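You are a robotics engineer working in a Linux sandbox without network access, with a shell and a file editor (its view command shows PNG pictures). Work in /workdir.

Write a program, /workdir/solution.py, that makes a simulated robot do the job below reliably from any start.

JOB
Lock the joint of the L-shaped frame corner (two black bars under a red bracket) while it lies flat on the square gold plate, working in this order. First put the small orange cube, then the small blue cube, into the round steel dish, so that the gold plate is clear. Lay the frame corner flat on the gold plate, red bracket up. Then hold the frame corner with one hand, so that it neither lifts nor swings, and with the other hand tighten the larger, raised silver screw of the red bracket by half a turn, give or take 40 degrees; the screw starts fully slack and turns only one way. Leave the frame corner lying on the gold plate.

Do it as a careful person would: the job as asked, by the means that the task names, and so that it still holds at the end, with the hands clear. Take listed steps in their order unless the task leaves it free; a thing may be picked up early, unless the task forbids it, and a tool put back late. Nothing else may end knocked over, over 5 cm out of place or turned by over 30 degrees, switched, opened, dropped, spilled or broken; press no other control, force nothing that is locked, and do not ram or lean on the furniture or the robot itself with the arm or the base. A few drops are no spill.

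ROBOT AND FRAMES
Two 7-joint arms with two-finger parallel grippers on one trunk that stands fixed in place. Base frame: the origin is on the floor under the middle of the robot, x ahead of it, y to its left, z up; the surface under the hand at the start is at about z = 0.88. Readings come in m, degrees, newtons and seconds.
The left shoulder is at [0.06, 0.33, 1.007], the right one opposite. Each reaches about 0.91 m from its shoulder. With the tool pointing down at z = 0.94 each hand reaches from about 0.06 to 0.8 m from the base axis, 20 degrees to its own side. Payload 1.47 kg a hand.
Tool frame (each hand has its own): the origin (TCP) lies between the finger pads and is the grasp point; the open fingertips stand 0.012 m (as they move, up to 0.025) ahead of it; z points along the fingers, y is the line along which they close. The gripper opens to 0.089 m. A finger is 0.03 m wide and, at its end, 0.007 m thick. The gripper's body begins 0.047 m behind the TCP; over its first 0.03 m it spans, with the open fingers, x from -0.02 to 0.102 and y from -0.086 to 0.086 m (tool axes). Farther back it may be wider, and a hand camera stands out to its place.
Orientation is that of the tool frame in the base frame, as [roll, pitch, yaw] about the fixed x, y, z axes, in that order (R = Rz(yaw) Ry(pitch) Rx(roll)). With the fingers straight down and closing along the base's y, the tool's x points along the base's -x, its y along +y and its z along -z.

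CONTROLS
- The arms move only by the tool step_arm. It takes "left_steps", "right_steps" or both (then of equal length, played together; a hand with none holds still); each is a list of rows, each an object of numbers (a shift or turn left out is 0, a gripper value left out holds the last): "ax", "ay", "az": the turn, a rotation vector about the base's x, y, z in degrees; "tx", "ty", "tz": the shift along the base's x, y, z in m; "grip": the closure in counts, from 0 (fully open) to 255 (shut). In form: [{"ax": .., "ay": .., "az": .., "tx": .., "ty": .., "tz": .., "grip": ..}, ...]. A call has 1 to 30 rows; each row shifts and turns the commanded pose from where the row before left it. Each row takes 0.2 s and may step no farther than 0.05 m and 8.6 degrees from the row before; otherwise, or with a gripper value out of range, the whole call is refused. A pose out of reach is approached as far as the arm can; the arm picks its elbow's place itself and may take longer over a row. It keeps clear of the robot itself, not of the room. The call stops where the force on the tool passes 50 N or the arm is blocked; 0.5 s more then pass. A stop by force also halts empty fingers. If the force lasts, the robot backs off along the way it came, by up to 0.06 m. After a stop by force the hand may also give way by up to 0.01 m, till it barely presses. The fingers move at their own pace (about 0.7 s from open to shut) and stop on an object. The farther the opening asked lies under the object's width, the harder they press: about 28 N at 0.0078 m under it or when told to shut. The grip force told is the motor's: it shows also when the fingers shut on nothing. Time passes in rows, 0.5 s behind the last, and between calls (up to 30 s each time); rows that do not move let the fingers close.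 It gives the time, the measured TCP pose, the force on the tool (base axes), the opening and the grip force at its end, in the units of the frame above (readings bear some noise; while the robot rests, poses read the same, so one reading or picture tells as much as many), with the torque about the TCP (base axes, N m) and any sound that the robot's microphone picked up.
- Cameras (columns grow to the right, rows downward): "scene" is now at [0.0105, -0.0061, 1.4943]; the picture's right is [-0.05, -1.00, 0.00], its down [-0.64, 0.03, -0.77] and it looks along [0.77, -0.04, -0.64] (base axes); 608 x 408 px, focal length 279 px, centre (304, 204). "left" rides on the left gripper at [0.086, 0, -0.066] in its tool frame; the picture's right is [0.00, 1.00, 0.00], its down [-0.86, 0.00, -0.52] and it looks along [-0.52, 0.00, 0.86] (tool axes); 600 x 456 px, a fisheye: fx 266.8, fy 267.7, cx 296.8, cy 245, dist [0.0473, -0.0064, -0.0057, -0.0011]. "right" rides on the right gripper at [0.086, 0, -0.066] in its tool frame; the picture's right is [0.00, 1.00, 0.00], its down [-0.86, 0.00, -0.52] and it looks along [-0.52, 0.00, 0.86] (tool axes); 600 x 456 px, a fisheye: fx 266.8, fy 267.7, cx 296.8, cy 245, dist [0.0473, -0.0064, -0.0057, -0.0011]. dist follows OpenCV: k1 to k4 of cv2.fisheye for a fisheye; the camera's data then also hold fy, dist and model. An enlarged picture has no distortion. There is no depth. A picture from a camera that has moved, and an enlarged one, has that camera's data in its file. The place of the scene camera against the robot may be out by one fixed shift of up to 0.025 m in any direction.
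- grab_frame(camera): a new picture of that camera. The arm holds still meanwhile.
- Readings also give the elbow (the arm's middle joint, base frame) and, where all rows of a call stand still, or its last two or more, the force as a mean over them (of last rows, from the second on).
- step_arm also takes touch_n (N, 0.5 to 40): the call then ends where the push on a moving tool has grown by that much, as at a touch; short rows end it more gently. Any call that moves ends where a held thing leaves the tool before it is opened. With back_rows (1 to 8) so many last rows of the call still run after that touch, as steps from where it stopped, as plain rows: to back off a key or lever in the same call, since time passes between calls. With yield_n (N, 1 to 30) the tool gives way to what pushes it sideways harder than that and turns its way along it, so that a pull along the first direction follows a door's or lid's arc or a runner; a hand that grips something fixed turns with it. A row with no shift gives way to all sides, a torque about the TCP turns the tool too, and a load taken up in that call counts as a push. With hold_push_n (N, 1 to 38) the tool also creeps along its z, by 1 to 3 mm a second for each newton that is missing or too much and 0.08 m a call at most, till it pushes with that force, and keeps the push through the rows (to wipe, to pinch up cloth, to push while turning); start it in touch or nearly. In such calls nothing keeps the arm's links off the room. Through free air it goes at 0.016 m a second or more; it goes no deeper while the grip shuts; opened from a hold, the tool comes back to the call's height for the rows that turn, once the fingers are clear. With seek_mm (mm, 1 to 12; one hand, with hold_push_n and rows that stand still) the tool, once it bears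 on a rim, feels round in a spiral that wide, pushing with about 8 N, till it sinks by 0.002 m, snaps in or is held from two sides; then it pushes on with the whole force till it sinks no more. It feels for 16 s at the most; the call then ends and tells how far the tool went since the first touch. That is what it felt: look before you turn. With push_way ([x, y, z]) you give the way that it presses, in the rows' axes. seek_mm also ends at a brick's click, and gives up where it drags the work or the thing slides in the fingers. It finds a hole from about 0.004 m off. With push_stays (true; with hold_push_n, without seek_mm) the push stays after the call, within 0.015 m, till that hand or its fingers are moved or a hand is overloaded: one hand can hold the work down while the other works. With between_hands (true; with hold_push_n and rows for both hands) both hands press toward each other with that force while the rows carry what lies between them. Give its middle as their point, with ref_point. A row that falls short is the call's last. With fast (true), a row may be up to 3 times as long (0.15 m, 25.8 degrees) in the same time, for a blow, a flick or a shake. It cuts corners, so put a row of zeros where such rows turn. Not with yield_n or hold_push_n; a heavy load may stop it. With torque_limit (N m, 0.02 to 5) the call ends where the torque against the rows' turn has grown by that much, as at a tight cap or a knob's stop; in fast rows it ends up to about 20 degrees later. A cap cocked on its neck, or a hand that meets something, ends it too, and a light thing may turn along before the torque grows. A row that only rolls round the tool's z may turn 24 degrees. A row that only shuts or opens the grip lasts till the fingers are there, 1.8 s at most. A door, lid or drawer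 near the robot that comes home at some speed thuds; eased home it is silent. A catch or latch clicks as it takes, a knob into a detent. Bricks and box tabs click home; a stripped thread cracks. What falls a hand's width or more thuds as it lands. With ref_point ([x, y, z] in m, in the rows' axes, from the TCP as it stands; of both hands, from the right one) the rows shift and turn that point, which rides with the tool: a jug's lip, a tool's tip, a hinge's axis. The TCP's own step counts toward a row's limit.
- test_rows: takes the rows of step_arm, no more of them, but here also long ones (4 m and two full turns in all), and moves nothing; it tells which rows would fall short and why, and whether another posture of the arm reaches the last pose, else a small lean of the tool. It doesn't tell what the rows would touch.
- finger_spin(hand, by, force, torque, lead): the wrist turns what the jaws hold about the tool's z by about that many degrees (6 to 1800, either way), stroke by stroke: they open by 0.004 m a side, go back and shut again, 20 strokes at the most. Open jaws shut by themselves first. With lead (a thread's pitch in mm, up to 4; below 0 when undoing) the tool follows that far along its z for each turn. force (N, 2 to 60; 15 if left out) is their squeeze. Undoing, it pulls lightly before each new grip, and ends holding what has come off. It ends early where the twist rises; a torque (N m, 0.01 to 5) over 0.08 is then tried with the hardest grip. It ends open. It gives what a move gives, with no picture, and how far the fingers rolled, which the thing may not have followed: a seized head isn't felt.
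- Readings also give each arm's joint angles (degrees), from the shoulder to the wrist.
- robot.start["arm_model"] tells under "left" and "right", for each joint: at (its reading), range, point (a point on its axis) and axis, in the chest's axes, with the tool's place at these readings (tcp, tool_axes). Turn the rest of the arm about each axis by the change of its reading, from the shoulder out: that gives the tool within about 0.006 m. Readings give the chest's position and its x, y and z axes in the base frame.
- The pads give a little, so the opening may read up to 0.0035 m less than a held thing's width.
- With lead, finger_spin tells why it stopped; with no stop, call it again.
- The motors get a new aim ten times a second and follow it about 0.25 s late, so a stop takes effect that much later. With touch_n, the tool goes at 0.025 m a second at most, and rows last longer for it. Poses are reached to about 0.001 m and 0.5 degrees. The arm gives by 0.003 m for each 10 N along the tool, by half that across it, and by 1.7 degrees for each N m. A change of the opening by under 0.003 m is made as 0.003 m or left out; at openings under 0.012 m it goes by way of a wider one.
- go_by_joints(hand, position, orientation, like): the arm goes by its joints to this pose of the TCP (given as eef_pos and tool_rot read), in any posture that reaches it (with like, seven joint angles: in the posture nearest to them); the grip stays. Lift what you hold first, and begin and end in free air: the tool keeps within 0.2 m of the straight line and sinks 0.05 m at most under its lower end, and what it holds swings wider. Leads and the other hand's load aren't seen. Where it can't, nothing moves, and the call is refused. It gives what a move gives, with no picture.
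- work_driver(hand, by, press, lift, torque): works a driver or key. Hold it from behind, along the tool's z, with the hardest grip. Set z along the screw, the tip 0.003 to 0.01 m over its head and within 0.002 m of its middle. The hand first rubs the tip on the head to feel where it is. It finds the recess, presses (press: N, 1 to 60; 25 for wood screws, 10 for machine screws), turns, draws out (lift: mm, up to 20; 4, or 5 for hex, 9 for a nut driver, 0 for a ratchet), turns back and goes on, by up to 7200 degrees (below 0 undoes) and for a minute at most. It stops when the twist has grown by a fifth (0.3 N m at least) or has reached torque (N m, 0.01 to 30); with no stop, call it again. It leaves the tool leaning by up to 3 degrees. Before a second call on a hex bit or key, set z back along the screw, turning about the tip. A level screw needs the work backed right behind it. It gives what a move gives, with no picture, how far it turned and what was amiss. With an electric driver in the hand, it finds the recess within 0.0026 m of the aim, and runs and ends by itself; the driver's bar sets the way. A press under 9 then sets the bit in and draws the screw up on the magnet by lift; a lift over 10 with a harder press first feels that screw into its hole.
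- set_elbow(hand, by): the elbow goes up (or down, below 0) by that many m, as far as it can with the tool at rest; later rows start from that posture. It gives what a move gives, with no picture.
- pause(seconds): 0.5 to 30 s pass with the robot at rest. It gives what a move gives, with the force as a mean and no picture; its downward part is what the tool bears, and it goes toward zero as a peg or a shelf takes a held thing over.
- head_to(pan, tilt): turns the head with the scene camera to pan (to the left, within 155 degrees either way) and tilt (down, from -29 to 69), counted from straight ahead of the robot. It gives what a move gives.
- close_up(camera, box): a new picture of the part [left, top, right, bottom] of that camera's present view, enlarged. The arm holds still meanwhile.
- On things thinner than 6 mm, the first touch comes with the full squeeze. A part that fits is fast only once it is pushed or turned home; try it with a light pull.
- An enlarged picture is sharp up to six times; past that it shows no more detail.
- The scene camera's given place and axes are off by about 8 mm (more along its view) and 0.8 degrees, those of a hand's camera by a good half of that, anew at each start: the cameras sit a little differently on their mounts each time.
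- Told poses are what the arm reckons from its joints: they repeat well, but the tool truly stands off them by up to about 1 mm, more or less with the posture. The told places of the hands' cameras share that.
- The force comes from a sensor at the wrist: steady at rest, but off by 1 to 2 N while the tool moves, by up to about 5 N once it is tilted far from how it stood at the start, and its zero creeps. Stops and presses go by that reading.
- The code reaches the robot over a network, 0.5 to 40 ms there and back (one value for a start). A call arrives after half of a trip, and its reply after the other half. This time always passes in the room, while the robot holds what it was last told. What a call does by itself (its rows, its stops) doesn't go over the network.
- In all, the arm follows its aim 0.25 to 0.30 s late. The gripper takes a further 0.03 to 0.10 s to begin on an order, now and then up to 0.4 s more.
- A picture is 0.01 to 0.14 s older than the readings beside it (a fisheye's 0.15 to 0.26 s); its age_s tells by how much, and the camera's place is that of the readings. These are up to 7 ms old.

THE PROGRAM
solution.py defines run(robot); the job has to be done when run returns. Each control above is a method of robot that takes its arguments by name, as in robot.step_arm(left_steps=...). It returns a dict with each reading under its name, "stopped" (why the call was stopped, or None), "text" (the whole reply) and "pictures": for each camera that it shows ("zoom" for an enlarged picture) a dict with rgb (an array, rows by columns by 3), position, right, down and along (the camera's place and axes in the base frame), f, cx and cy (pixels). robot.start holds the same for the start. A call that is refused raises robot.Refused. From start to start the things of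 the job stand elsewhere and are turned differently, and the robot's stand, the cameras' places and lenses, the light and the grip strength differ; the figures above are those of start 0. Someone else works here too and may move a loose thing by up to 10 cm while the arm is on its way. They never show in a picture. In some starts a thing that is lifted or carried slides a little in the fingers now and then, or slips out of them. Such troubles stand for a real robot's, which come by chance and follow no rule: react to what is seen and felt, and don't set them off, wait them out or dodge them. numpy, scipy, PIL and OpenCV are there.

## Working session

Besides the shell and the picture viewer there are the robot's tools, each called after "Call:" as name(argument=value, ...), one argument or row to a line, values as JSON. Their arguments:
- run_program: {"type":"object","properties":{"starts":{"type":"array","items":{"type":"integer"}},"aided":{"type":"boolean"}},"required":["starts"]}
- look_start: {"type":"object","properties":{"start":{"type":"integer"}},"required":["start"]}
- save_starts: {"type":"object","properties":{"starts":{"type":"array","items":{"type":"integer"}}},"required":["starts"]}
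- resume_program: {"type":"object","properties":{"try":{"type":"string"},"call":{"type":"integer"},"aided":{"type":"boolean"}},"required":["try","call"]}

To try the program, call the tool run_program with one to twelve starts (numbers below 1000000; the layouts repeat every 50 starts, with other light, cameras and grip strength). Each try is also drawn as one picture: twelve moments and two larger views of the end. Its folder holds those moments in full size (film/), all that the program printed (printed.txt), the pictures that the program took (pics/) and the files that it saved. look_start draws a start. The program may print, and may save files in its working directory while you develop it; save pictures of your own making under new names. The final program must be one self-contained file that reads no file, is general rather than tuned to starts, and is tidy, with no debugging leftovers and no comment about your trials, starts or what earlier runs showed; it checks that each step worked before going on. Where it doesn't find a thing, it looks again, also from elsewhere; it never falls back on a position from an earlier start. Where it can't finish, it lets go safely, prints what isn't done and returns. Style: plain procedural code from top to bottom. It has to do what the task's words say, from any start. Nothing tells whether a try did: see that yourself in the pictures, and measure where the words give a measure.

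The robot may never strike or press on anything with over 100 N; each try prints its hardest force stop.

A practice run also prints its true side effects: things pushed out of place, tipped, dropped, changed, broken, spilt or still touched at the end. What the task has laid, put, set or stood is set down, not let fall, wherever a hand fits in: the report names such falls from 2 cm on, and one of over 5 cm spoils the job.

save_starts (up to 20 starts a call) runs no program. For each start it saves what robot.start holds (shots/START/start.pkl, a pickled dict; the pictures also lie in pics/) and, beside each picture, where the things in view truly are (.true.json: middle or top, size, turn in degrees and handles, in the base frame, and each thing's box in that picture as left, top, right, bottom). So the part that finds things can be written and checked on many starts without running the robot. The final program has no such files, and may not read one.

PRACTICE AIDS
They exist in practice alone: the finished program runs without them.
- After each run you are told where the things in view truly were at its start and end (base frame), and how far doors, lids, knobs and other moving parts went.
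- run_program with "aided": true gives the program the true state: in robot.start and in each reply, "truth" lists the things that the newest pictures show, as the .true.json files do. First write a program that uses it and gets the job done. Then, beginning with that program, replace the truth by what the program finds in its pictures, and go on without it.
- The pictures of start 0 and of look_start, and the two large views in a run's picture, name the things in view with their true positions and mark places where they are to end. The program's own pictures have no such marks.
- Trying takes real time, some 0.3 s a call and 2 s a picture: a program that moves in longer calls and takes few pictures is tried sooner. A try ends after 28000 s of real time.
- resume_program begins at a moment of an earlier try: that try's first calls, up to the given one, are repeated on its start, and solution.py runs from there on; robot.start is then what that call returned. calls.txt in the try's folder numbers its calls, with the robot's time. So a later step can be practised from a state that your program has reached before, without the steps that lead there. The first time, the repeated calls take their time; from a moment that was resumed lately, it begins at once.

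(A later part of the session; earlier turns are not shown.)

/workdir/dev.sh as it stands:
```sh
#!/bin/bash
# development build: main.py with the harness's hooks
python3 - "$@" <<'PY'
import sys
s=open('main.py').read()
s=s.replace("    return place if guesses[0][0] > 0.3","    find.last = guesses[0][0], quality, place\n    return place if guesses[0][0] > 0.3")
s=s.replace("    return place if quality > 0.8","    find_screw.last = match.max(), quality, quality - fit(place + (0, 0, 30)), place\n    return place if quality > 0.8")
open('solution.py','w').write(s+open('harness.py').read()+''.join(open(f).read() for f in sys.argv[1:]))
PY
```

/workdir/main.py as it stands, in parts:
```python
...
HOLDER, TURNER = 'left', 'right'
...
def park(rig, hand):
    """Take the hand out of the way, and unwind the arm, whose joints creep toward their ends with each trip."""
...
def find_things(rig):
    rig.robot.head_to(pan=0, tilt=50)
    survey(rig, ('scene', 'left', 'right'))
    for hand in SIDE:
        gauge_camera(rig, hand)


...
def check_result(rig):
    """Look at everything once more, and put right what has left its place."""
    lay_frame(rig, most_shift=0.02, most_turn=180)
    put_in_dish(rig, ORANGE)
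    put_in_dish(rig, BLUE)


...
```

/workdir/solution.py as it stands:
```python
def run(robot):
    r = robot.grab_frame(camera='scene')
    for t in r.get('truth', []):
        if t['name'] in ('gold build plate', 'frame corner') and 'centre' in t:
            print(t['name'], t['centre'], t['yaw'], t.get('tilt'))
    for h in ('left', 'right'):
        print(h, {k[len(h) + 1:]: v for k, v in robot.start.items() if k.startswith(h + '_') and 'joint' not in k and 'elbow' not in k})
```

Call:
resume_program(
  try="runs/073_start620",
  call=150,
  aided=true,
)

```text
start 620: the program ran to its end; ended at 246 s after 1 calls; force stops 0; side effects: frame corner is still touched; picture: runs/075_start620/film.png
truly, at the start (base frame, m): orange test cube middle [0.47, 0.07, 0.891], turned -90.0 degrees; steel parts dish middle [0.616, 0.04, 0.901], turned 24.0 degrees; blue test cube middle [0.43, 0.13, 0.891], turned -90.0 degrees; frame corner middle [0.351, -0.08, 0.889], turned -143.0 degrees; gold build plate top [0.45, 0.1, 0.881], turned -90.0 degrees; frame corner screw middle [0.35, -0.042, 0.902], turned to 0.0 degrees (shut 0.0, open 1440.0); gold build plate middle [0.45, 0.1, 0.881], turned -90.0 degrees; spares case latch middle [0.606, -0.23, 0.965], slid to 0.0 (shut 0.0, open 0.026); spares case lid middle [0.666, -0.273, 0.977], turned to -0.0 degrees (shut 0.0, open 96.0); spares case middle [0.664, -0.271, 0.924], turned -125.0 degrees
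truly, at the end (base frame, m): orange test cube middle [0.639, 0.027, 0.904], turned -118.0 degrees; steel parts dish middle [0.616, 0.04, 0.901], turned 24.0 degrees; blue test cube middle [0.595, 0.05, 0.904], turned -118.0 degrees; frame corner middle [0.447, 0.1, 0.891], turned 180.0 degrees; gold build plate top [0.45, 0.1, 0.881], turned -90.0 degrees; frame corner screw middle [0.469, 0.131, 0.903], turned to 0.0 degrees (shut 0.0, open 1440.0); gold build plate middle [0.45, 0.1, 0.881], turned -90.0 degrees; white test cube middle [0.788, 0.04, 0.89], turned -65.0 degrees; spares case latch middle [0.606, -0.23, 0.965], slid to 0.0 (shut 0.0, open 0.026); filament dryer cord middle [0.859, 0.191, 0.891]; glass wash jar middle [0.59, 0.52, 0.925], turned -90.0 degrees; filament dryer dial middle [0.804, 0.38, 0.923], turned to 0.0 degrees (shut 0.0, open 180.0); spares case middle [0.664, -0.271, 0.924], turned -125.0 degrees
truly, parts that move: frame corner screw turns from 0 (shut) to 1440 (open) degrees: 0 at the start, 0 to 0 on the way, 0 at the end; spares case latch slides from 0 (shut) to 26 (open) mm: 0 at the start, 0 to 0 on the way, 0 at the end; spares case lid turns from 0 (shut) to 96 (open) degrees: -0 at the start, -0 to -0 on the way, -0 at the end; filament dryer dial turns from 0 (shut) to 180 (open) degrees: 0 at the start, 0 to 0 on the way, 0 at the end
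frame corner [0.447, 0.1, 0.891] 180.0 0
gold build plate [0.45, 0.1, 0.881] -90.0 0
left {'eef_pos': [0.386, 0.1318, 0.912], 'tool_rot': [-179.8, 34.9, -179.8], 'wrist_force': [0.1, 0.0, -0.1], 'torque': [0.01, 0.14, 0.0], 'gripper_width': 0.0152, 'grasp_force': 27.6}
right {'eef_pos': [0.4696, 0.133, 0.9263], 'tool_rot': [179.6, -0.1, -0.1], 'wrist_force': [-0.1, -0.4, -0.1], 'torque': [0.06, 0.02, 0.0], 'gripper_width': 0.0181, 'grasp_force': 0.1}
```

Call:
resume_program(
  try="runs/073_start620",
  call=188,
  aided=true,
)

```text
start 620: the program ran to its end; ended at 282 s after 1 calls; force stops 0; side effects: frame corner is still touched; picture: runs/076_start620/film.png
truly, at the start (base frame, m): orange test cube middle [0.47, 0.07, 0.891], turned -90.0 degrees; steel parts dish middle [0.616, 0.04, 0.901], turned 24.0 degrees; blue test cube middle [0.43, 0.13, 0.891], turned -90.0 degrees; frame corner middle [0.351, -0.08, 0.889], turned -143.0 degrees; gold build plate top [0.45, 0.1, 0.881], turned -90.0 degrees; frame corner screw middle [0.35, -0.042, 0.902], turned to 0.0 degrees (shut 0.0, open 1440.0); gold build plate middle [0.45, 0.1, 0.881], turned -90.0 degrees; spares case latch middle [0.606, -0.23, 0.965], slid to 0.0 (shut 0.0, open 0.026); spares case lid middle [0.666, -0.273, 0.977], turned to -0.0 degrees (shut 0.0, open 96.0); spares case middle [0.664, -0.271, 0.924], turned -125.0 degrees
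truly, at the end (base frame, m): orange test cube middle [0.639, 0.027, 0.904], turned -118.0 degrees; steel parts dish middle [0.616, 0.04, 0.901], turned 24.0 degrees; blue test cube middle [0.595, 0.05, 0.904], turned -118.0 degrees; frame corner middle [0.447, 0.1, 0.891], turned 180.0 degrees; gold build plate top [0.429, 0.101, 0.881], turned -90.0 degrees; frame corner screw middle [0.469, 0.131, 0.903], turned to 192.7 degrees (shut 0.0, open 1440.0); gold build plate middle [0.429, 0.101, 0.881], turned -90.0 degrees; white test cube middle [0.788, 0.04, 0.89], turned -65.0 degrees; spares case latch middle [0.606, -0.23, 0.965], slid to 0.0 (shut 0.0, open 0.026); filament dryer cord middle [0.859, 0.191, 0.891]; glass wash jar middle [0.59, 0.52, 0.925], turned -90.0 degrees; filament dryer dial middle [0.804, 0.38, 0.923], turned to 0.0 degrees (shut 0.0, open 180.0); spares case middle [0.664, -0.271, 0.924], turned -125.0 degrees
truly, parts that move: frame corner screw turns from 0 (shut) to 1440 (open) degrees: 0 at the start, 0 to 192.7 on the way, 192.7 at the end; spares case latch slides from 0 (shut) to 26 (open) mm: 0 at the start, 0 to 0 on the way, 0 at the end; spares case lid turns from 0 (shut) to 96 (open) degrees: -0 at the start, -0 to -0 on the way, -0 at the end; filament dryer dial turns from 0 (shut) to 180 (open) degrees: 0 at the start, 0 to 0 on the way, 0 at the end
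frame corner [0.447, 0.1, 0.891] 180.0 0
gold build plate [0.429, 0.101, 0.881] -90.0 0
left {'eef_pos': [0.3863, 0.1314, 0.9116], 'tool_rot': [-179.8, 34.8, 180.0], 'wrist_force': [0.3, -0.8, 0.0], 'torque': [-0.01, 0.19, -0.09], 'gripper_width': 0.0152, 'grasp_force': 27.5}
right {'eef_pos': [0.4688, 0.1326, 0.9262], 'tool_rot': [-179.9, 0.0, -17.0], 'wrist_force': [-0.1, 0.6, 1.9], 'torque': [0.08, 0.05, 0.0], 'gripper_width': 0.0178, 'grasp_force': 0.2}
```

Call:
resume_program(
  try="runs/073_start620",
  call=156,
  aided=true,
)

```text
start 620: the program ran to its end; ended at 251 s after 1 calls; force stops 0; side effects: frame corner is still touched; picture: runs/077_start620/film.png
truly, at the start (base frame, m): orange test cube middle [0.47, 0.07, 0.891], turned -90.0 degrees; steel parts dish middle [0.616, 0.04, 0.901], turned 24.0 degrees; blue test cube middle [0.43, 0.13, 0.891], turned -90.0 degrees; frame corner middle [0.351, -0.08, 0.889], turned -143.0 degrees; gold build plate top [0.45, 0.1, 0.881], turned -90.0 degrees; frame corner screw middle [0.35, -0.042, 0.902], turned to 0.0 degrees (shut 0.0, open 1440.0); gold build plate middle [0.45, 0.1, 0.881], turned -90.0 degrees; spares case latch middle [0.606, -0.23, 0.965], slid to 0.0 (shut 0.0, open 0.026); spares case lid middle [0.666, -0.273, 0.977], turned to -0.0 degrees (shut 0.0, open 96.0); spares case middle [0.664, -0.271, 0.924], turned -125.0 degrees
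truly, at the end (base frame, m): orange test cube middle [0.639, 0.027, 0.904], turned -118.0 degrees; steel parts dish middle [0.616, 0.04, 0.901], turned 24.0 degrees; blue test cube middle [0.595, 0.05, 0.904], turned -118.0 degrees; frame corner middle [0.447, 0.1, 0.891], turned 180.0 degrees; gold build plate top [0.428, 0.101, 0.881], turned -90.0 degrees; frame corner screw middle [0.469, 0.131, 0.903], turned to 42.8 degrees (shut 0.0, open 1440.0); gold build plate middle [0.428, 0.101, 0.881], turned -90.0 degrees; white test cube middle [0.788, 0.04, 0.89], turned -65.0 degrees; spares case latch middle [0.606, -0.23, 0.965], slid to 0.0 (shut 0.0, open 0.026); filament dryer cord middle [0.859, 0.191, 0.891]; glass wash jar middle [0.59, 0.52, 0.925], turned -90.0 degrees; filament dryer dial middle [0.804, 0.38, 0.923], turned to 0.0 degrees (shut 0.0, open 180.0); spares case middle [0.664, -0.271, 0.924], turned -125.0 degrees
truly, parts that move: frame corner screw turns from 0 (shut) to 1440 (open) degrees: 0 at the start, 0 to 42.8 on the way, 42.8 at the end; spares case latch slides from 0 (shut) to 26 (open) mm: 0 at the start, 0 to 0 on the way, 0 at the end; spares case lid turns from 0 (shut) to 96 (open) degrees: -0 at the start, -0 to -0 on the way, -0 at the end; filament dryer dial turns from 0 (shut) to 180 (open) degrees: 0 at the start, 0 to 0 on the way, 0 at the end
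frame corner [0.447, 0.1, 0.891] 180.0 0
gold build plate [0.428, 0.101, 0.881] -90.0 0
left {'eef_pos': [0.3858, 0.1315, 0.9117], 'tool_rot': [-179.8, 34.8, -179.9], 'wrist_force': [-1.7, -0.5, -0.2], 'mean force': [-1.28, 0.09, -0.2], 'torque': [-0.02, 0.17, -0.09], 'gripper_width': 0.0152, 'grasp_force': 27.7}
right {'eef_pos': [0.4693, 0.1326, 0.9262], 'tool_rot': [-179.5, -0.1, -51.5], 'wrist_force': [1.6, 0.0, 3.3], 'mean force': [1.48, -0.37, 3.28], 'torque': [0.08, 0.04, 0.01], 'gripper_width': 0.0178, 'grasp_force': 0.2}
```

Call:
resume_program(
  try="runs/073_start620",
  call=168,
  aided=true,
)

```text
start 620: the program ran to its end; ended at 265 s after 1 calls; force stops 0; side effects: frame corner is still touched; picture: runs/078_start620/film.png
truly, at the start (base frame, m): orange test cube middle [0.47, 0.07, 0.891], turned -90.0 degrees; steel parts dish middle [0.616, 0.04, 0.901], turned 24.0 degrees; blue test cube middle [0.43, 0.13, 0.891], turned -90.0 degrees; frame corner middle [0.351, -0.08, 0.889], turned -143.0 degrees; gold build plate top [0.45, 0.1, 0.881], turned -90.0 degrees; frame corner screw middle [0.35, -0.042, 0.902], turned to 0.0 degrees (shut 0.0, open 1440.0); gold build plate middle [0.45, 0.1, 0.881], turned -90.0 degrees; spares case latch middle [0.606, -0.23, 0.965], slid to 0.0 (shut 0.0, open 0.026); spares case lid middle [0.666, -0.273, 0.977], turned to -0.0 degrees (shut 0.0, open 96.0); spares case middle [0.664, -0.271, 0.924], turned -125.0 degrees
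truly, at the end (base frame, m): orange test cube middle [0.639, 0.027, 0.904], turned -118.0 degrees; steel parts dish middle [0.616, 0.04, 0.901], turned 24.0 degrees; blue test cube middle [0.595, 0.05, 0.904], turned -118.0 degrees; frame corner middle [0.447, 0.1, 0.891], turned 180.0 degrees; gold build plate top [0.429, 0.101, 0.881], turned -90.0 degrees; frame corner screw middle [0.469, 0.131, 0.903], turned to 107.7 degrees (shut 0.0, open 1440.0); gold build plate middle [0.429, 0.101, 0.881], turned -90.0 degrees; white test cube middle [0.788, 0.04, 0.89], turned -65.0 degrees; spares case latch middle [0.606, -0.23, 0.965], slid to 0.0 (shut 0.0, open 0.026); filament dryer cord middle [0.859, 0.191, 0.891]; glass wash jar middle [0.59, 0.52, 0.925], turned -90.0 degrees; filament dryer dial middle [0.804, 0.38, 0.923], turned to 0.0 degrees (shut 0.0, open 180.0); spares case middle [0.664, -0.271, 0.924], turned -125.0 degrees
truly, parts that move: frame corner screw turns from 0 (shut) to 1440 (open) degrees: 0 at the start, 0 to 107.7 on the way, 107.7 at the end; spares case latch slides from 0 (shut) to 26 (open) mm: 0 at the start, 0 to 0 on the way, 0 at the end; spares case lid turns from 0 (shut) to 96 (open) degrees: -0 at the start, -0 to -0 on the way, -0 at the end; filament dryer dial turns from 0 (shut) to 180 (open) degrees: 0 at the start, 0 to 0 on the way, 0 at the end
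frame corner [0.447, 0.1, 0.891] 180.0 0
gold build plate [0.429, 0.101, 0.881] -90.0 0
left {'eef_pos': [0.3863, 0.1313, 0.9114], 'tool_rot': [-179.8, 34.7, 180.0], 'wrist_force': [0.0, -0.9, 0.0], 'mean force': [-0.01, 0.01, 0.0], 'torque': [-0.01, 0.29, -0.1], 'gripper_width': 0.0152, 'grasp_force': 27.7}
right {'eef_pos': [0.469, 0.1327, 0.9257], 'tool_rot': [-179.9, -0.1, -1.3], 'wrist_force': [0.5, 0.8, 1.8], 'mean force': [0.18, -0.04, 2.18], 'torque': [0.06, 0.03, -0.01], 'gripper_width': 0.0181, 'grasp_force': 0.2}
```

Call:
resume_program(
  try="runs/073_start620",
  call=153,
  aided=true,
)

```text
start 620: the program ran to its end; ended at 248 s after 1 calls; force stops 0; side effects: frame corner is still touched; picture: runs/079_start620/film.png
truly, at the start (base frame, m): orange test cube middle [0.47, 0.07, 0.891], turned -90.0 degrees; steel parts dish middle [0.616, 0.04, 0.901], turned 24.0 degrees; blue test cube middle [0.43, 0.13, 0.891], turned -90.0 degrees; frame corner middle [0.351, -0.08, 0.889], turned -143.0 degrees; gold build plate top [0.45, 0.1, 0.881], turned -90.0 degrees; frame corner screw middle [0.35, -0.042, 0.902], turned to 0.0 degrees (shut 0.0, open 1440.0); gold build plate middle [0.45, 0.1, 0.881], turned -90.0 degrees; spares case latch middle [0.606, -0.23, 0.965], slid to 0.0 (shut 0.0, open 0.026); spares case lid middle [0.666, -0.273, 0.977], turned to -0.0 degrees (shut 0.0, open 96.0); spares case middle [0.664, -0.271, 0.924], turned -125.0 degrees
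truly, at the end (base frame, m): orange test cube middle [0.639, 0.027, 0.904], turned -118.0 degrees; steel parts dish middle [0.616, 0.04, 0.901], turned 24.0 degrees; blue test cube middle [0.595, 0.05, 0.904], turned -118.0 degrees; frame corner middle [0.447, 0.1, 0.891], turned 180.0 degrees; gold build plate top [0.45, 0.1, 0.881], turned -90.0 degrees; frame corner screw middle [0.469, 0.131, 0.903], turned to 0.0 degrees (shut 0.0, open 1440.0); gold build plate middle [0.45, 0.1, 0.881], turned -90.0 degrees; white test cube middle [0.788, 0.04, 0.89], turned -65.0 degrees; spares case latch middle [0.606, -0.23, 0.965], slid to 0.0 (shut 0.0, open 0.026); filament dryer cord middle [0.859, 0.191, 0.891]; glass wash jar middle [0.59, 0.52, 0.925], turned -90.0 degrees; filament dryer dial middle [0.804, 0.38, 0.923], turned to 0.0 degrees (shut 0.0, open 180.0); spares case middle [0.664, -0.271, 0.924], turned -125.0 degrees
truly, parts that move: frame corner screw turns from 0 (shut) to 1440 (open) degrees: 0 at the start, 0 to 0 on the way, 0 at the end; spares case latch slides from 0 (shut) to 26 (open) mm: 0 at the start, 0 to 0 on the way, 0 at the end; spares case lid turns from 0 (shut) to 96 (open) degrees: -0 at the start, -0 to -0 on the way, -0 at the end; filament dryer dial turns from 0 (shut) to 180 (open) degrees: 0 at the start, 0 to 0 on the way, 0 at the end
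frame corner [0.447, 0.1, 0.891] 180.0 0
gold build plate [0.45, 0.1, 0.881] -90.0 0
left {'eef_pos': [0.3861, 0.1317, 0.9117], 'tool_rot': [-179.8, 34.8, -179.8], 'wrist_force': [-0.8, 0.2, -0.2], 'torque': [0.0, 0.2, -0.02], 'gripper_width': 0.0152, 'grasp_force': 27.6}
right {'eef_pos': [0.4692, 0.1331, 0.9263], 'tool_rot': [-179.6, -0.2, -4.4], 'wrist_force': [1.0, -0.4, 1.4], 'torque': [0.04, 0.01, 0.01], 'gripper_width': 0.0181, 'grasp_force': 0.1}
```

Call:
resume_program(
  try="runs/073_start620",
  call=154,
  aided=true,
)

```text
start 620: the program ran to its end; ended at 249 s after 1 calls; force stops 0; side effects: frame corner is still touched; corner screw is still touched; picture: runs/080_start620/film.png
truly, at the start (base frame, m): orange test cube middle [0.47, 0.07, 0.891], turned -90.0 degrees; steel parts dish middle [0.616, 0.04, 0.901], turned 24.0 degrees; blue test cube middle [0.43, 0.13, 0.891], turned -90.0 degrees; frame corner middle [0.351, -0.08, 0.889], turned -143.0 degrees; gold build plate top [0.45, 0.1, 0.881], turned -90.0 degrees; frame corner screw middle [0.35, -0.042, 0.902], turned to 0.0 degrees (shut 0.0, open 1440.0); gold build plate middle [0.45, 0.1, 0.881], turned -90.0 degrees; spares case latch middle [0.606, -0.23, 0.965], slid to 0.0 (shut 0.0, open 0.026); spares case lid middle [0.666, -0.273, 0.977], turned to -0.0 degrees (shut 0.0, open 96.0); spares case middle [0.664, -0.271, 0.924], turned -125.0 degrees
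truly, at the end (base frame, m): orange test cube middle [0.639, 0.027, 0.904], turned -118.0 degrees; steel parts dish middle [0.616, 0.04, 0.901], turned 24.0 degrees; blue test cube middle [0.595, 0.05, 0.904], turned -118.0 degrees; frame corner middle [0.447, 0.1, 0.891], turned -180.0 degrees; gold build plate top [0.45, 0.1, 0.881], turned -90.0 degrees; frame corner screw middle [0.469, 0.132, 0.903], turned to -0.0 degrees (shut 0.0, open 1440.0); gold build plate middle [0.45, 0.1, 0.881], turned -90.0 degrees; white test cube middle [0.788, 0.04, 0.89], turned -65.0 degrees; spares case latch middle [0.606, -0.23, 0.965], slid to 0.0 (shut 0.0, open 0.026); filament dryer cord middle [0.859, 0.191, 0.891]; glass wash jar middle [0.59, 0.52, 0.925], turned -90.0 degrees; filament dryer dial middle [0.804, 0.38, 0.923], turned to 0.0 degrees (shut 0.0, open 180.0); spares case middle [0.664, -0.271, 0.924], turned -125.0 degrees
truly, parts that move: frame corner screw turns from 0 (shut) to 1440 (open) degrees: 0 at the start, 0 to 0 on the way, -0 at the end; spares case latch slides from 0 (shut) to 26 (open) mm: 0 at the start, 0 to 0 on the way, 0 at the end; spares case lid turns from 0 (shut) to 96 (open) degrees: -0 at the start, -0 to -0 on the way, -0 at the end; filament dryer dial turns from 0 (shut) to 180 (open) degrees: 0 at the start, 0 to 0 on the way, 0 at the end
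frame corner [0.447, 0.1, 0.891] -180.0 0
gold build plate [0.45, 0.1, 0.881] -90.0 0
left {'eef_pos': [0.386, 0.1318, 0.9117], 'tool_rot': [-179.8, 34.8, -179.7], 'wrist_force': [-0.9, 0.3, -0.1], 'mean force': [-0.51, 0.53, -0.13], 'torque': [0.0, 0.18, 0.06], 'gripper_width': 0.0152, 'grasp_force': 27.7}
right {'eef_pos': [0.469, 0.1325, 0.9262], 'tool_rot': [-179.6, -0.2, -4.4], 'wrist_force': [1.9, -0.3, 2.1], 'mean force': [1.04, -0.79, 2.01], 'torque': [-0.01, 0.03, 0.0], 'gripper_width': 0.0085, 'grasp_force': 27.3}
```

Call:
resume_program(
  try="runs/073_start620",
  call=155,
  aided=true,
)

```text
start 620: the program ran to its end; ended at 250 s after 1 calls; force stops 0; side effects: frame corner is still touched; corner screw is still touched; picture: runs/081_start620/film.png
truly, at the start (base frame, m): orange test cube middle [0.47, 0.07, 0.891], turned -90.0 degrees; steel parts dish middle [0.616, 0.04, 0.901], turned 24.0 degrees; blue test cube middle [0.43, 0.13, 0.891], turned -90.0 degrees; frame corner middle [0.351, -0.08, 0.889], turned -143.0 degrees; gold build plate top [0.45, 0.1, 0.881], turned -90.0 degrees; frame corner screw middle [0.35, -0.042, 0.902], turned to 0.0 degrees (shut 0.0, open 1440.0); gold build plate middle [0.45, 0.1, 0.881], turned -90.0 degrees; spares case latch middle [0.606, -0.23, 0.965], slid to 0.0 (shut 0.0, open 0.026); spares case lid middle [0.666, -0.273, 0.977], turned to -0.0 degrees (shut 0.0, open 96.0); spares case middle [0.664, -0.271, 0.924], turned -125.0 degrees
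truly, at the end (base frame, m): orange test cube middle [0.639, 0.027, 0.904], turned -118.0 degrees; steel parts dish middle [0.616, 0.04, 0.901], turned 24.0 degrees; blue test cube middle [0.595, 0.05, 0.904], turned -118.0 degrees; frame corner middle [0.447, 0.1, 0.891], turned 180.0 degrees; gold build plate top [0.428, 0.101, 0.881], turned -90.0 degrees; frame corner screw middle [0.469, 0.132, 0.903], turned to 42.8 degrees (shut 0.0, open 1440.0); gold build plate middle [0.428, 0.101, 0.881], turned -90.0 degrees; white test cube middle [0.788, 0.04, 0.89], turned -65.0 degrees; spares case latch middle [0.606, -0.23, 0.965], slid to 0.0 (shut 0.0, open 0.026); filament dryer cord middle [0.859, 0.191, 0.891]; glass wash jar middle [0.59, 0.52, 0.925], turned -90.0 degrees; filament dryer dial middle [0.804, 0.38, 0.923], turned to 0.0 degrees (shut 0.0, open 180.0); spares case middle [0.664, -0.271, 0.924], turned -125.0 degrees
truly, parts that move: frame corner screw turns from 0 (shut) to 1440 (open) degrees: 0 at the start, 0 to 42.8 on the way, 42.8 at the end; spares case latch slides from 0 (shut) to 26 (open) mm: 0 at the start, 0 to 0 on the way, 0 at the end; spares case lid turns from 0 (shut) to 96 (open) degrees: -0 at the start, -0 to -0 on the way, -0 at the end; filament dryer dial turns from 0 (shut) to 180 (open) degrees: 0 at the start, 0 to 0 on the way, 0 at the end
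frame corner [0.447, 0.1, 0.891] 180.0 0
gold build plate [0.428, 0.101, 0.881] -90.0 0
left {'eef_pos': [0.3861, 0.132, 0.9116], 'tool_rot': [-179.9, 34.9, -179.8], 'wrist_force': [-1.2, 1.2, 0.0], 'torque': [-0.02, 0.11, 0.0], 'gripper_width': 0.0152, 'grasp_force': 27.6}
right {'eef_pos': [0.4689, 0.1324, 0.9264], 'tool_rot': [-179.6, -0.1, -51.3], 'wrist_force': [1.5, -1.8, 3.4], 'torque': [0.0, 0.07, 0.06], 'gripper_width': 0.0085, 'grasp_force': 28.3}
```

```bash
cd /workdir && cat > probe2.py <<'EOF'
def show(robot, tag, r):
    t = {t['name']: t for t in robot.grab_frame(camera='scene').get('truth', []) if 'centre' in t}
    print(tag, [(n[:5], t[n]['centre'], t[n]['yaw']) for n in ('gold build plate', 'frame corner') if n in t],
          'F', r['right_wrist_force'], r['left_wrist_force'])


def run(robot):
    for k in range(4):
        show(robot, 'roll part %d' % k, robot.step_arm(right_steps=[{'az': -11.75}]))
EOF
cp probe2.py solution.py
```

```text
(no output)
```

Call:
resume_program(
  try="runs/073_start620",
  call=154,
  aided=true,
)

```text
start 620: the program ran to its end; ended at 252 s after 8 calls; force stops 0; side effects: frame corner is still touched; corner screw is still touched; picture: runs/082_start620/film.png
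truly, at the start (base frame, m): orange test cube middle [0.47, 0.07, 0.891], turned -90.0 degrees; steel parts dish middle [0.616, 0.04, 0.901], turned 24.0 degrees; blue test cube middle [0.43, 0.13, 0.891], turned -90.0 degrees; frame corner middle [0.351, -0.08, 0.889], turned -143.0 degrees; gold build plate top [0.45, 0.1, 0.881], turned -90.0 degrees; frame corner screw middle [0.35, -0.042, 0.902], turned to 0.0 degrees (shut 0.0, open 1440.0); gold build plate middle [0.45, 0.1, 0.881], turned -90.0 degrees; spares case latch middle [0.606, -0.23, 0.965], slid to 0.0 (shut 0.0, open 0.026); spares case lid middle [0.666, -0.273, 0.977], turned to -0.0 degrees (shut 0.0, open 96.0); spares case middle [0.664, -0.271, 0.924], turned -125.0 degrees
truly, at the end (base frame, m): orange test cube middle [0.639, 0.027, 0.904], turned -118.0 degrees; steel parts dish middle [0.616, 0.04, 0.901], turned 24.0 degrees; blue test cube middle [0.595, 0.05, 0.904], turned -118.0 degrees; frame corner middle [0.447, 0.1, 0.891], turned 180.0 degrees; gold build plate top [0.45, 0.1, 0.881], turned -90.0 degrees; frame corner screw middle [0.469, 0.132, 0.903], turned to 46.2 degrees (shut 0.0, open 1440.0); gold build plate middle [0.45, 0.1, 0.881], turned -90.0 degrees; spares case latch middle [0.606, -0.23, 0.965], slid to 0.0 (shut 0.0, open 0.026); filament dryer cord middle [0.859, 0.191, 0.891]; glass wash jar middle [0.59, 0.52, 0.925], turned -90.0 degrees; filament dryer dial middle [0.804, 0.38, 0.923], turned to 0.0 degrees (shut 0.0, open 180.0); spares case middle [0.664, -0.271, 0.924], turned -125.0 degrees
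truly, parts that move: frame corner screw turns from 0 (shut) to 1440 (open) degrees: 0 at the start, 0 to 46.2 on the way, 46.2 at the end; spares case latch slides from 0 (shut) to 26 (open) mm: 0 at the start, 0 to 0 on the way, 0 at the end; spares case lid turns from 0 (shut) to 96 (open) degrees: -0 at the start, -0 to -0 on the way, -0 at the end; filament dryer dial turns from 0 (shut) to 180 (open) degrees: 0 at the start, 0 to 0 on the way, 0 at the end
roll part 0 [('gold ', [0.45, 0.1, 0.881], -90.0), ('frame', [0.447, 0.1, 0.891], 180.0)] F [0.9, -0.7, 2.5] [-0.5, 0.6, -0.1]
roll part 1 [('gold ', [0.45, 0.1, 0.881], -90.0), ('frame', [0.447, 0.1, 0.891], 180.0)] F [1.3, -0.4, 2.1] [-0.6, 0.6, -0.1]
roll part 2 [('gold ', [0.45, 0.1, 0.881], -90.0), ('frame', [0.447, 0.1, 0.891], 180.0)] F [0.9, -0.6, 2.3] [-0.5, 0.6, -0.1]
roll part 3 [('gold ', [0.45, 0.1, 0.881], -90.0), ('frame', [0.447, 0.1, 0.891], 180.0)] F [1.0, -0.6, 2.6] [-0.3, 0.6, 0.0]
```

```bash
cd /workdir && sed -i '/^def run/,$d' probe2.py && cp probe2.py probe3.py && cat >> probe2.py <<'EOF'
def run(robot):
    show(robot, 'quick roll', robot.step_arm(right_steps=[{'az': -23.5}] * 2))
EOF
cat >> probe3.py <<'EOF'
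def run(robot):
    show(robot, 'half speed roll', robot.step_arm(right_steps=[{'az': -11.75}] * 4))
EOF
cp probe2.py solution.py
```

```text
(no output)
```

Call:
resume_program(
  try="runs/073_start620",
  call=154,
  aided=true,
)

```text
start 620: the program ran to its end; ended at 250 s after 2 calls; force stops 0; side effects: frame corner is still touched; corner screw is still touched; picture: runs/083_start620/film.png
truly, at the start (base frame, m): orange test cube middle [0.47, 0.07, 0.891], turned -90.0 degrees; steel parts dish middle [0.616, 0.04, 0.901], turned 24.0 degrees; blue test cube middle [0.43, 0.13, 0.891], turned -90.0 degrees; frame corner middle [0.351, -0.08, 0.889], turned -143.0 degrees; gold build plate top [0.45, 0.1, 0.881], turned -90.0 degrees; frame corner screw middle [0.35, -0.042, 0.902], turned to 0.0 degrees (shut 0.0, open 1440.0); gold build plate middle [0.45, 0.1, 0.881], turned -90.0 degrees; spares case latch middle [0.606, -0.23, 0.965], slid to 0.0 (shut 0.0, open 0.026); spares case lid middle [0.666, -0.273, 0.977], turned to -0.0 degrees (shut 0.0, open 96.0); spares case middle [0.664, -0.271, 0.924], turned -125.0 degrees
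truly, at the end (base frame, m): orange test cube middle [0.639, 0.027, 0.904], turned -118.0 degrees; steel parts dish middle [0.616, 0.04, 0.901], turned 24.0 degrees; blue test cube middle [0.595, 0.05, 0.904], turned -118.0 degrees; frame corner middle [0.447, 0.1, 0.891], turned 180.0 degrees; gold build plate top [0.428, 0.101, 0.881], turned -90.0 degrees; frame corner screw middle [0.469, 0.132, 0.903], turned to 42.8 degrees (shut 0.0, open 1440.0); gold build plate middle [0.428, 0.101, 0.881], turned -90.0 degrees; white test cube middle [0.788, 0.04, 0.89], turned -65.0 degrees; spares case latch middle [0.606, -0.23, 0.965], slid to 0.0 (shut 0.0, open 0.026); filament dryer cord middle [0.859, 0.191, 0.891]; glass wash jar middle [0.59, 0.52, 0.925], turned -90.0 degrees; filament dryer dial middle [0.804, 0.38, 0.923], turned to 0.0 degrees (shut 0.0, open 180.0); spares case middle [0.664, -0.271, 0.924], turned -125.0 degrees
truly, parts that move: frame corner screw turns from 0 (shut) to 1440 (open) degrees: 0 at the start, 0 to 42.8 on the way, 42.8 at the end; spares case latch slides from 0 (shut) to 26 (open) mm: 0 at the start, 0 to 0 on the way, 0 at the end; spares case lid turns from 0 (shut) to 96 (open) degrees: -0 at the start, -0 to -0 on the way, -0 at the end; filament dryer dial turns from 0 (shut) to 180 (open) degrees: 0 at the start, 0 to 0 on the way, 0 at the end
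quick roll [('gold ', [0.428, 0.101, 0.881], -90.0), ('frame', [0.447, 0.1, 0.891], 180.0)] F [1.5, -1.8, 3.4] [-1.2, 1.2, 0.0]
```

```bash
cd /workdir && cp probe3.py solution.py
```

```text
(no output)
```

Call:
resume_program(
  try="runs/073_start620",
  call=154,
  aided=true,
)

```text
start 620: the program ran to its end; ended at 251 s after 2 calls; force stops 0; side effects: frame corner is still touched; corner screw is still touched; picture: runs/084_start620/film.png
truly, at the start (base frame, m): orange test cube middle [0.47, 0.07, 0.891], turned -90.0 degrees; steel parts dish middle [0.616, 0.04, 0.901], turned 24.0 degrees; blue test cube middle [0.43, 0.13, 0.891], turned -90.0 degrees; frame corner middle [0.351, -0.08, 0.889], turned -143.0 degrees; gold build plate top [0.45, 0.1, 0.881], turned -90.0 degrees; frame corner screw middle [0.35, -0.042, 0.902], turned to 0.0 degrees (shut 0.0, open 1440.0); gold build plate middle [0.45, 0.1, 0.881], turned -90.0 degrees; spares case latch middle [0.606, -0.23, 0.965], slid to 0.0 (shut 0.0, open 0.026); spares case lid middle [0.666, -0.273, 0.977], turned to -0.0 degrees (shut 0.0, open 96.0); spares case middle [0.664, -0.271, 0.924], turned -125.0 degrees
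truly, at the end (base frame, m): orange test cube middle [0.639, 0.027, 0.904], turned -118.0 degrees; steel parts dish middle [0.616, 0.04, 0.901], turned 24.0 degrees; blue test cube middle [0.595, 0.05, 0.904], turned -118.0 degrees; frame corner middle [0.447, 0.1, 0.891], turned 180.0 degrees; gold build plate top [0.45, 0.1, 0.881], turned -90.0 degrees; frame corner screw middle [0.469, 0.132, 0.903], turned to 46.4 degrees (shut 0.0, open 1440.0); gold build plate middle [0.45, 0.1, 0.881], turned -90.0 degrees; spares case latch middle [0.606, -0.23, 0.965], slid to 0.0 (shut 0.0, open 0.026); filament dryer cord middle [0.859, 0.191, 0.891]; glass wash jar middle [0.59, 0.52, 0.925], turned -90.0 degrees; filament dryer dial middle [0.804, 0.38, 0.923], turned to 0.0 degrees (shut 0.0, open 180.0); spares case middle [0.664, -0.271, 0.924], turned -125.0 degrees
truly, parts that move: frame corner screw turns from 0 (shut) to 1440 (open) degrees: 0 at the start, 0 to 46.4 on the way, 46.4 at the end; spares case latch slides from 0 (shut) to 26 (open) mm: 0 at the start, 0 to 0 on the way, 0 at the end; spares case lid turns from 0 (shut) to 96 (open) degrees: -0 at the start, -0 to -0 on the way, -0 at the end; filament dryer dial turns from 0 (shut) to 180 (open) degrees: 0 at the start, 0 to 0 on the way, 0 at the end
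half speed roll [('gold ', [0.45, 0.1, 0.881], -90.0), ('frame', [0.447, 0.1, 0.891], 180.0)] F [0.9, -0.9, 2.6] [-0.5, 0.9, -0.2]
```

```bash
cd /workdir && sed 's/-23.5/-23.2/' probe2.py > solution.py
```

```text
(no output)
```

Call:
resume_program(
  try="runs/073_start620",
  call=154,
  aided=true,
)

```text
start 620: the program ran to its end; ended at 250 s after 2 calls; force stops 0; side effects: frame corner is still touched; corner screw is still touched; picture: runs/085_start620/film.png
truly, at the start (base frame, m): orange test cube middle [0.47, 0.07, 0.891], turned -90.0 degrees; steel parts dish middle [0.616, 0.04, 0.901], turned 24.0 degrees; blue test cube middle [0.43, 0.13, 0.891], turned -90.0 degrees; frame corner middle [0.351, -0.08, 0.889], turned -143.0 degrees; gold build plate top [0.45, 0.1, 0.881], turned -90.0 degrees; frame corner screw middle [0.35, -0.042, 0.902], turned to 0.0 degrees (shut 0.0, open 1440.0); gold build plate middle [0.45, 0.1, 0.881], turned -90.0 degrees; spares case latch middle [0.606, -0.23, 0.965], slid to 0.0 (shut 0.0, open 0.026); spares case lid middle [0.666, -0.273, 0.977], turned to -0.0 degrees (shut 0.0, open 96.0); spares case middle [0.664, -0.271, 0.924], turned -125.0 degrees
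truly, at the end (base frame, m): orange test cube middle [0.639, 0.027, 0.904], turned -118.0 degrees; steel parts dish middle [0.616, 0.04, 0.901], turned 24.0 degrees; blue test cube middle [0.595, 0.05, 0.904], turned -118.0 degrees; frame corner middle [0.447, 0.1, 0.891], turned 180.0 degrees; gold build plate top [0.45, 0.1, 0.881], turned -90.0 degrees; frame corner screw middle [0.469, 0.132, 0.903], turned to 44.7 degrees (shut 0.0, open 1440.0); gold build plate middle [0.45, 0.1, 0.881], turned -90.0 degrees; white test cube middle [0.788, 0.04, 0.89], turned -65.0 degrees; spares case latch middle [0.606, -0.23, 0.965], slid to 0.0 (shut 0.0, open 0.026); filament dryer cord middle [0.859, 0.191, 0.891]; glass wash jar middle [0.59, 0.52, 0.925], turned -90.0 degrees; filament dryer dial middle [0.804, 0.38, 0.923], turned to 0.0 degrees (shut 0.0, open 180.0); spares case middle [0.664, -0.271, 0.924], turned -125.0 degrees
truly, parts that move: frame corner screw turns from 0 (shut) to 1440 (open) degrees: 0 at the start, 0 to 44.7 on the way, 44.7 at the end; spares case latch slides from 0 (shut) to 26 (open) mm: 0 at the start, 0 to 0 on the way, 0 at the end; spares case lid turns from 0 (shut) to 96 (open) degrees: -0 at the start, -0 to -0 on the way, -0 at the end; filament dryer dial turns from 0 (shut) to 180 (open) degrees: 0 at the start, 0 to 0 on the way, 0 at the end
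quick roll [('gold ', [0.45, 0.1, 0.881], -90.0), ('frame', [0.447, 0.1, 0.891], 180.0)] F [0.8, -0.8, 2.8] [-0.1, 0.7, 0.0]
```

```bash
cd /workdir && sed 's/-23.5/-23.8/' probe2.py > solution.py
```

```text
(no output)
```

Call:
resume_program(
  try="runs/073_start620",
  call=154,
  aided=true,
)

```text
start 620: the program ran to its end; ended at 250 s after 2 calls; force stops 0; side effects: frame corner is still touched; corner screw is still touched; picture: runs/086_start620/film.png
truly, at the start (base frame, m): orange test cube middle [0.47, 0.07, 0.891], turned -90.0 degrees; steel parts dish middle [0.616, 0.04, 0.901], turned 24.0 degrees; blue test cube middle [0.43, 0.13, 0.891], turned -90.0 degrees; frame corner middle [0.351, -0.08, 0.889], turned -143.0 degrees; gold build plate top [0.45, 0.1, 0.881], turned -90.0 degrees; frame corner screw middle [0.35, -0.042, 0.902], turned to 0.0 degrees (shut 0.0, open 1440.0); gold build plate middle [0.45, 0.1, 0.881], turned -90.0 degrees; spares case latch middle [0.606, -0.23, 0.965], slid to 0.0 (shut 0.0, open 0.026); spares case lid middle [0.666, -0.273, 0.977], turned to -0.0 degrees (shut 0.0, open 96.0); spares case middle [0.664, -0.271, 0.924], turned -125.0 degrees
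truly, at the end (base frame, m): orange test cube middle [0.639, 0.027, 0.904], turned -118.0 degrees; steel parts dish middle [0.616, 0.04, 0.901], turned 24.0 degrees; blue test cube middle [0.595, 0.05, 0.904], turned -118.0 degrees; frame corner middle [0.447, 0.1, 0.891], turned 180.0 degrees; gold build plate top [0.45, 0.1, 0.881], turned -90.0 degrees; frame corner screw middle [0.469, 0.132, 0.903], turned to 45.8 degrees (shut 0.0, open 1440.0); gold build plate middle [0.45, 0.1, 0.881], turned -90.0 degrees; white test cube middle [0.788, 0.04, 0.89], turned -65.0 degrees; spares case latch middle [0.606, -0.23, 0.965], slid to 0.0 (shut 0.0, open 0.026); filament dryer cord middle [0.859, 0.191, 0.891]; glass wash jar middle [0.59, 0.52, 0.925], turned -90.0 degrees; filament dryer dial middle [0.804, 0.38, 0.923], turned to 0.0 degrees (shut 0.0, open 180.0); spares case middle [0.664, -0.271, 0.924], turned -125.0 degrees
truly, parts that move: frame corner screw turns from 0 (shut) to 1440 (open) degrees: 0 at the start, 0 to 45.8 on the way, 45.8 at the end; spares case latch slides from 0 (shut) to 26 (open) mm: 0 at the start, 0 to 0 on the way, 0 at the end; spares case lid turns from 0 (shut) to 96 (open) degrees: -0 at the start, -0 to -0 on the way, -0 at the end; filament dryer dial turns from 0 (shut) to 180 (open) degrees: 0 at the start, 0 to 0 on the way, 0 at the end
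quick roll [('gold ', [0.45, 0.1, 0.881], -90.0), ('frame', [0.447, 0.1, 0.891], 180.0)] F [0.6, -1.3, 2.8] [-0.4, 0.5, 0.0]
```

```bash
cd /workdir && sed 's/-23.5/-22.0/' probe2.py > solution.py
```

```text
(no output)
```

Call:
resume_program(
  try="runs/073_start620",
  call=154,
  aided=true,
)

```text
start 620: the program ran to its end; ended at 250 s after 2 calls; force stops 0; side effects: frame corner is still touched; corner screw is still touched; picture: runs/087_start620/film.png
truly, at the start (base frame, m): orange test cube middle [0.47, 0.07, 0.891], turned -90.0 degrees; steel parts dish middle [0.616, 0.04, 0.901], turned 24.0 degrees; blue test cube middle [0.43, 0.13, 0.891], turned -90.0 degrees; frame corner middle [0.351, -0.08, 0.889], turned -143.0 degrees; gold build plate top [0.45, 0.1, 0.881], turned -90.0 degrees; frame corner screw middle [0.35, -0.042, 0.902], turned to 0.0 degrees (shut 0.0, open 1440.0); gold build plate middle [0.45, 0.1, 0.881], turned -90.0 degrees; spares case latch middle [0.606, -0.23, 0.965], slid to 0.0 (shut 0.0, open 0.026); spares case lid middle [0.666, -0.273, 0.977], turned to -0.0 degrees (shut 0.0, open 96.0); spares case middle [0.664, -0.271, 0.924], turned -125.0 degrees
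truly, at the end (base frame, m): orange test cube middle [0.639, 0.027, 0.904], turned -118.0 degrees; steel parts dish middle [0.616, 0.04, 0.901], turned 24.0 degrees; blue test cube middle [0.595, 0.05, 0.904], turned -118.0 degrees; frame corner middle [0.447, 0.1, 0.891], turned 180.0 degrees; gold build plate top [0.45, 0.1, 0.881], turned -90.0 degrees; frame corner screw middle [0.469, 0.132, 0.903], turned to 42.4 degrees (shut 0.0, open 1440.0); gold build plate middle [0.45, 0.1, 0.881], turned -90.0 degrees; white test cube middle [0.788, 0.04, 0.89], turned -65.0 degrees; spares case latch middle [0.606, -0.23, 0.965], slid to 0.0 (shut 0.0, open 0.026); filament dryer cord middle [0.859, 0.191, 0.891]; glass wash jar middle [0.59, 0.52, 0.925], turned -90.0 degrees; filament dryer dial middle [0.804, 0.38, 0.923], turned to 0.0 degrees (shut 0.0, open 180.0); spares case middle [0.664, -0.271, 0.924], turned -125.0 degrees
truly, parts that move: frame corner screw turns from 0 (shut) to 1440 (open) degrees: 0 at the start, 0 to 42.4 on the way, 42.4 at the end; spares case latch slides from 0 (shut) to 26 (open) mm: 0 at the start, 0 to 0 on the way, 0 at the end; spares case lid turns from 0 (shut) to 96 (open) degrees: -0 at the start, -0 to -0 on the way, -0 at the end; filament dryer dial turns from 0 (shut) to 180 (open) degrees: 0 at the start, 0 to 0 on the way, 0 at the end
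quick roll [('gold ', [0.45, 0.1, 0.881], -90.0), ('frame', [0.447, 0.1, 0.891], 180.0)] F [1.0, -1.2, 3.0] [-0.7, 0.5, 0.0]
```

```bash
cd /workdir && cp main.py solution.py
```

```text
(no output)
```

```bash
cd /workdir && sed -i 's/lay_frame(rig, most_shift=0.02, most_turn=180)/lay_frame(rig, most_shift=0.01, most_turn=180)/' main.py && diff main.py main_v6.py; cat > t_final.py <<'EOF'


def _run(robot):
    rig = SimpleNamespace(robot=robot, now=dict(robot.start), at={}, mount={}, hexagon=None, swept=0, turned=0)
    for hand in (TURNER, HOLDER):
        park(rig, hand)
    find_things(rig)
    check_result(rig)
    print('Done: last check')
    for hand in (TURNER, HOLDER):
        park(rig, hand)
EOF
./dev.sh t_final.py
```

```text
847c847
<     lay_frame(rig, most_shift=0.01, most_turn=180)
---
>     lay_frame(rig, most_shift=0.02, most_turn=180)
```

Call:
resume_program(
  try="runs/073_start620",
  call=195,
  aided=true,
)

```text
start 620: the program ran to its end; ended at 426 s after 83 calls; force stops 0; side effects: none; picture: runs/088_start620/film.png
truly, at the start (base frame, m): orange test cube middle [0.47, 0.07, 0.891], turned -90.0 degrees; steel parts dish middle [0.616, 0.04, 0.901], turned 24.0 degrees; blue test cube middle [0.43, 0.13, 0.891], turned -90.0 degrees; frame corner middle [0.351, -0.08, 0.889], turned -143.0 degrees; gold build plate top [0.45, 0.1, 0.881], turned -90.0 degrees; frame corner screw middle [0.35, -0.042, 0.902], turned to 0.0 degrees (shut 0.0, open 1440.0); gold build plate middle [0.45, 0.1, 0.881], turned -90.0 degrees; spares case latch middle [0.606, -0.23, 0.965], slid to 0.0 (shut 0.0, open 0.026); spares case lid middle [0.666, -0.273, 0.977], turned to -0.0 degrees (shut 0.0, open 96.0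); spares case middle [0.664, -0.271, 0.924], turned -125.0 degrees
truly, at the end (base frame, m): orange test cube middle [0.639, 0.027, 0.904], turned -118.0 degrees; steel parts dish middle [0.616, 0.04, 0.901], turned 24.0 degrees; blue test cube middle [0.595, 0.05, 0.904], turned -118.0 degrees; frame corner middle [0.429, 0.101, 0.891], turned 180.0 degrees; gold build plate top [0.429, 0.102, 0.881], turned -90.0 degrees; frame corner screw middle [0.451, 0.132, 0.903], turned to 192.7 degrees (shut 0.0, open 1440.0); glass wash jar middle [0.59, 0.52, 0.925], turned -90.0 degrees; spares case latch middle [0.606, -0.23, 0.965], slid to 0.0 (shut 0.0, open 0.026); gold build plate middle [0.429, 0.102, 0.881], turned -90.0 degrees; spares case lid middle [0.666, -0.273, 0.977], turned to -0.0 degrees (shut 0.0, open 96.0)
truly, parts that move: frame corner screw turns from 0 (shut) to 1440 (open) degrees: 0 at the start, 0 to 192.7 on the way, 192.7 at the end; spares case latch slides from 0 (shut) to 26 (open) mm: 0 at the start, 0 to 0 on the way, 0 at the end; spares case lid turns from 0 (shut) to 96 (open) degrees: -0 at the start, -0 to -0 on the way, -0 at the end; filament dryer dial turns from 0 (shut) to 180 (open) degrees: 0 at the start, 0 to 0 on the way, 0 at the end; side camera turns from -40 (shut) to 40 (open) degrees: -0 at the start, -0 to -0 on the way, -0 at the end
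29 !! right hand out of reach, approached as far as the arm can: row 3 (row 3: the arm is stretched; short by 0.016 m and 3.0 degr
32 !! right hand out of reach, approached as far as the arm can: row 7 (row 7: the arm is stretched; short by 0.004 m and 3.0 degr
35 !! right hand out of reach, approached as far as the arm can: row 11 (row 11: the arm is stretched; short by 0.002 m and 3.0 de
38 !! right hand out of reach, approached as far as the arm can: row 3 (row 3: the arm is stretched; short by 0.005 m and 3.0 degr
Done: last check
```

```bash
cd /workdir && cp main.py solution.py && tail -22 runs/088_start620/log.txt | cut -c1-190
```

```text
  028_right orange cube OK  m 0.82 c 0.98 [0.6418 0.0265] -27.6 err [ 2.8 -0.5] yaw 0.4
29 !! right hand out of reach, approached as far as the arm can: row 3 (row 3: the arm is stretched; short by 0.016 m and 3.0 degrees)
  031_right orange cube OK  m 0.84 c 0.97 [0.6413 0.0262] 61.8 err [ 2.3 -0.8] yaw -0.2
32 !! right hand out of reach, approached as far as the arm can: row 7 (row 7: the arm is stretched; short by 0.004 m and 3.0 degrees)
  034_right orange cube OK  m 0.89 c 0.97 [0.6435 0.0282] 62.8 err [4.5 1.2] yaw 0.8
35 !! right hand out of reach, approached as far as the arm can: row 11 (row 11: the arm is stretched; short by 0.002 m and 3.0 degrees)
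  037_right orange cube OK  m 0.84 c 0.91 [0.64   0.0246] -27.4 err [ 1.  -2.4] yaw 0.6
38 !! right hand out of reach, approached as far as the arm can: row 3 (row 3: the arm is stretched; short by 0.005 m and 3.0 degrees)
  040_right orange cube OK  m 0.84 c 0.93 [0.6387 0.0247] 62.6 err [-0.3 -2.3] yaw 0.6
  mount [-4.7  0.2  0.7 -0.2 -1.7 -4.3] [0.6392 0.029 ] miss 0.37
  045_left gold plate OK  m 0.58 c 0.88 [0.426  0.1014] 89.8 err [-3.   0.4] yaw -0.2
  048_left frame corner OK  m 0.64 c 0.93 [0.4449 0.0997] 179.9 err [-2.1 -0.3] yaw -0.1 TILT 1
  051_left frame corner OK  m 0.64 c 0.96 [0.4459 0.0999] 180.2 err [-1.1 -0.1] yaw 0.2 TILT 1
54 take_hold left ['frame corner'] -> True [0.4256, 0.1322, 0.9127] h 0 l -15 w 0.0152 27.8 F [0.0, 0.3, 0.1] T [-0.01, 0.01, 0.01] elb 1.30
61 lower left [] -> 0.8814004180799857 [0.4071, 0.1323, 0.9124] h -0 l -15 w 0.0148 28.2 F [-0.2, 0.2, 0.3] T [-0.03, 0.0, 0.0] elb 1.30
  066_left gold plate OK  m 0.49 c 0.74 [0.4262 0.1018] -0.3 err [-2.8 -0.2] yaw -0.3
  069_left frame corner OK  m 0.65 c 0.93 [0.4267 0.1011] 179.7 err [-2.3  0.1] yaw -0.3
  072_left steel dish OK  m 0.90 c 0.94 [0.6124 0.0405] 4.6 err [-3.6  0.5] yaw 0.0
  075_left orange cube OK  m 0.80 c 0.99 [0.6372 0.0267] 61.8 err [-1.8 -0.3] yaw -0.2
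  078_left steel dish OK  m 0.90 c 0.94 [0.6126 0.0406] 15.2 err [-3.4  0.6] yaw 0.0
  081_left blue cube OK  m 0.81 c 0.91 [0.5928 0.0501] -27.3 err [-2.2  0.1] yaw 0.7
Done: last check
```

```bash
cd /workdir && cp main.py main_v7.py && cmp main.py solution.py
```

```text
(no output)
```

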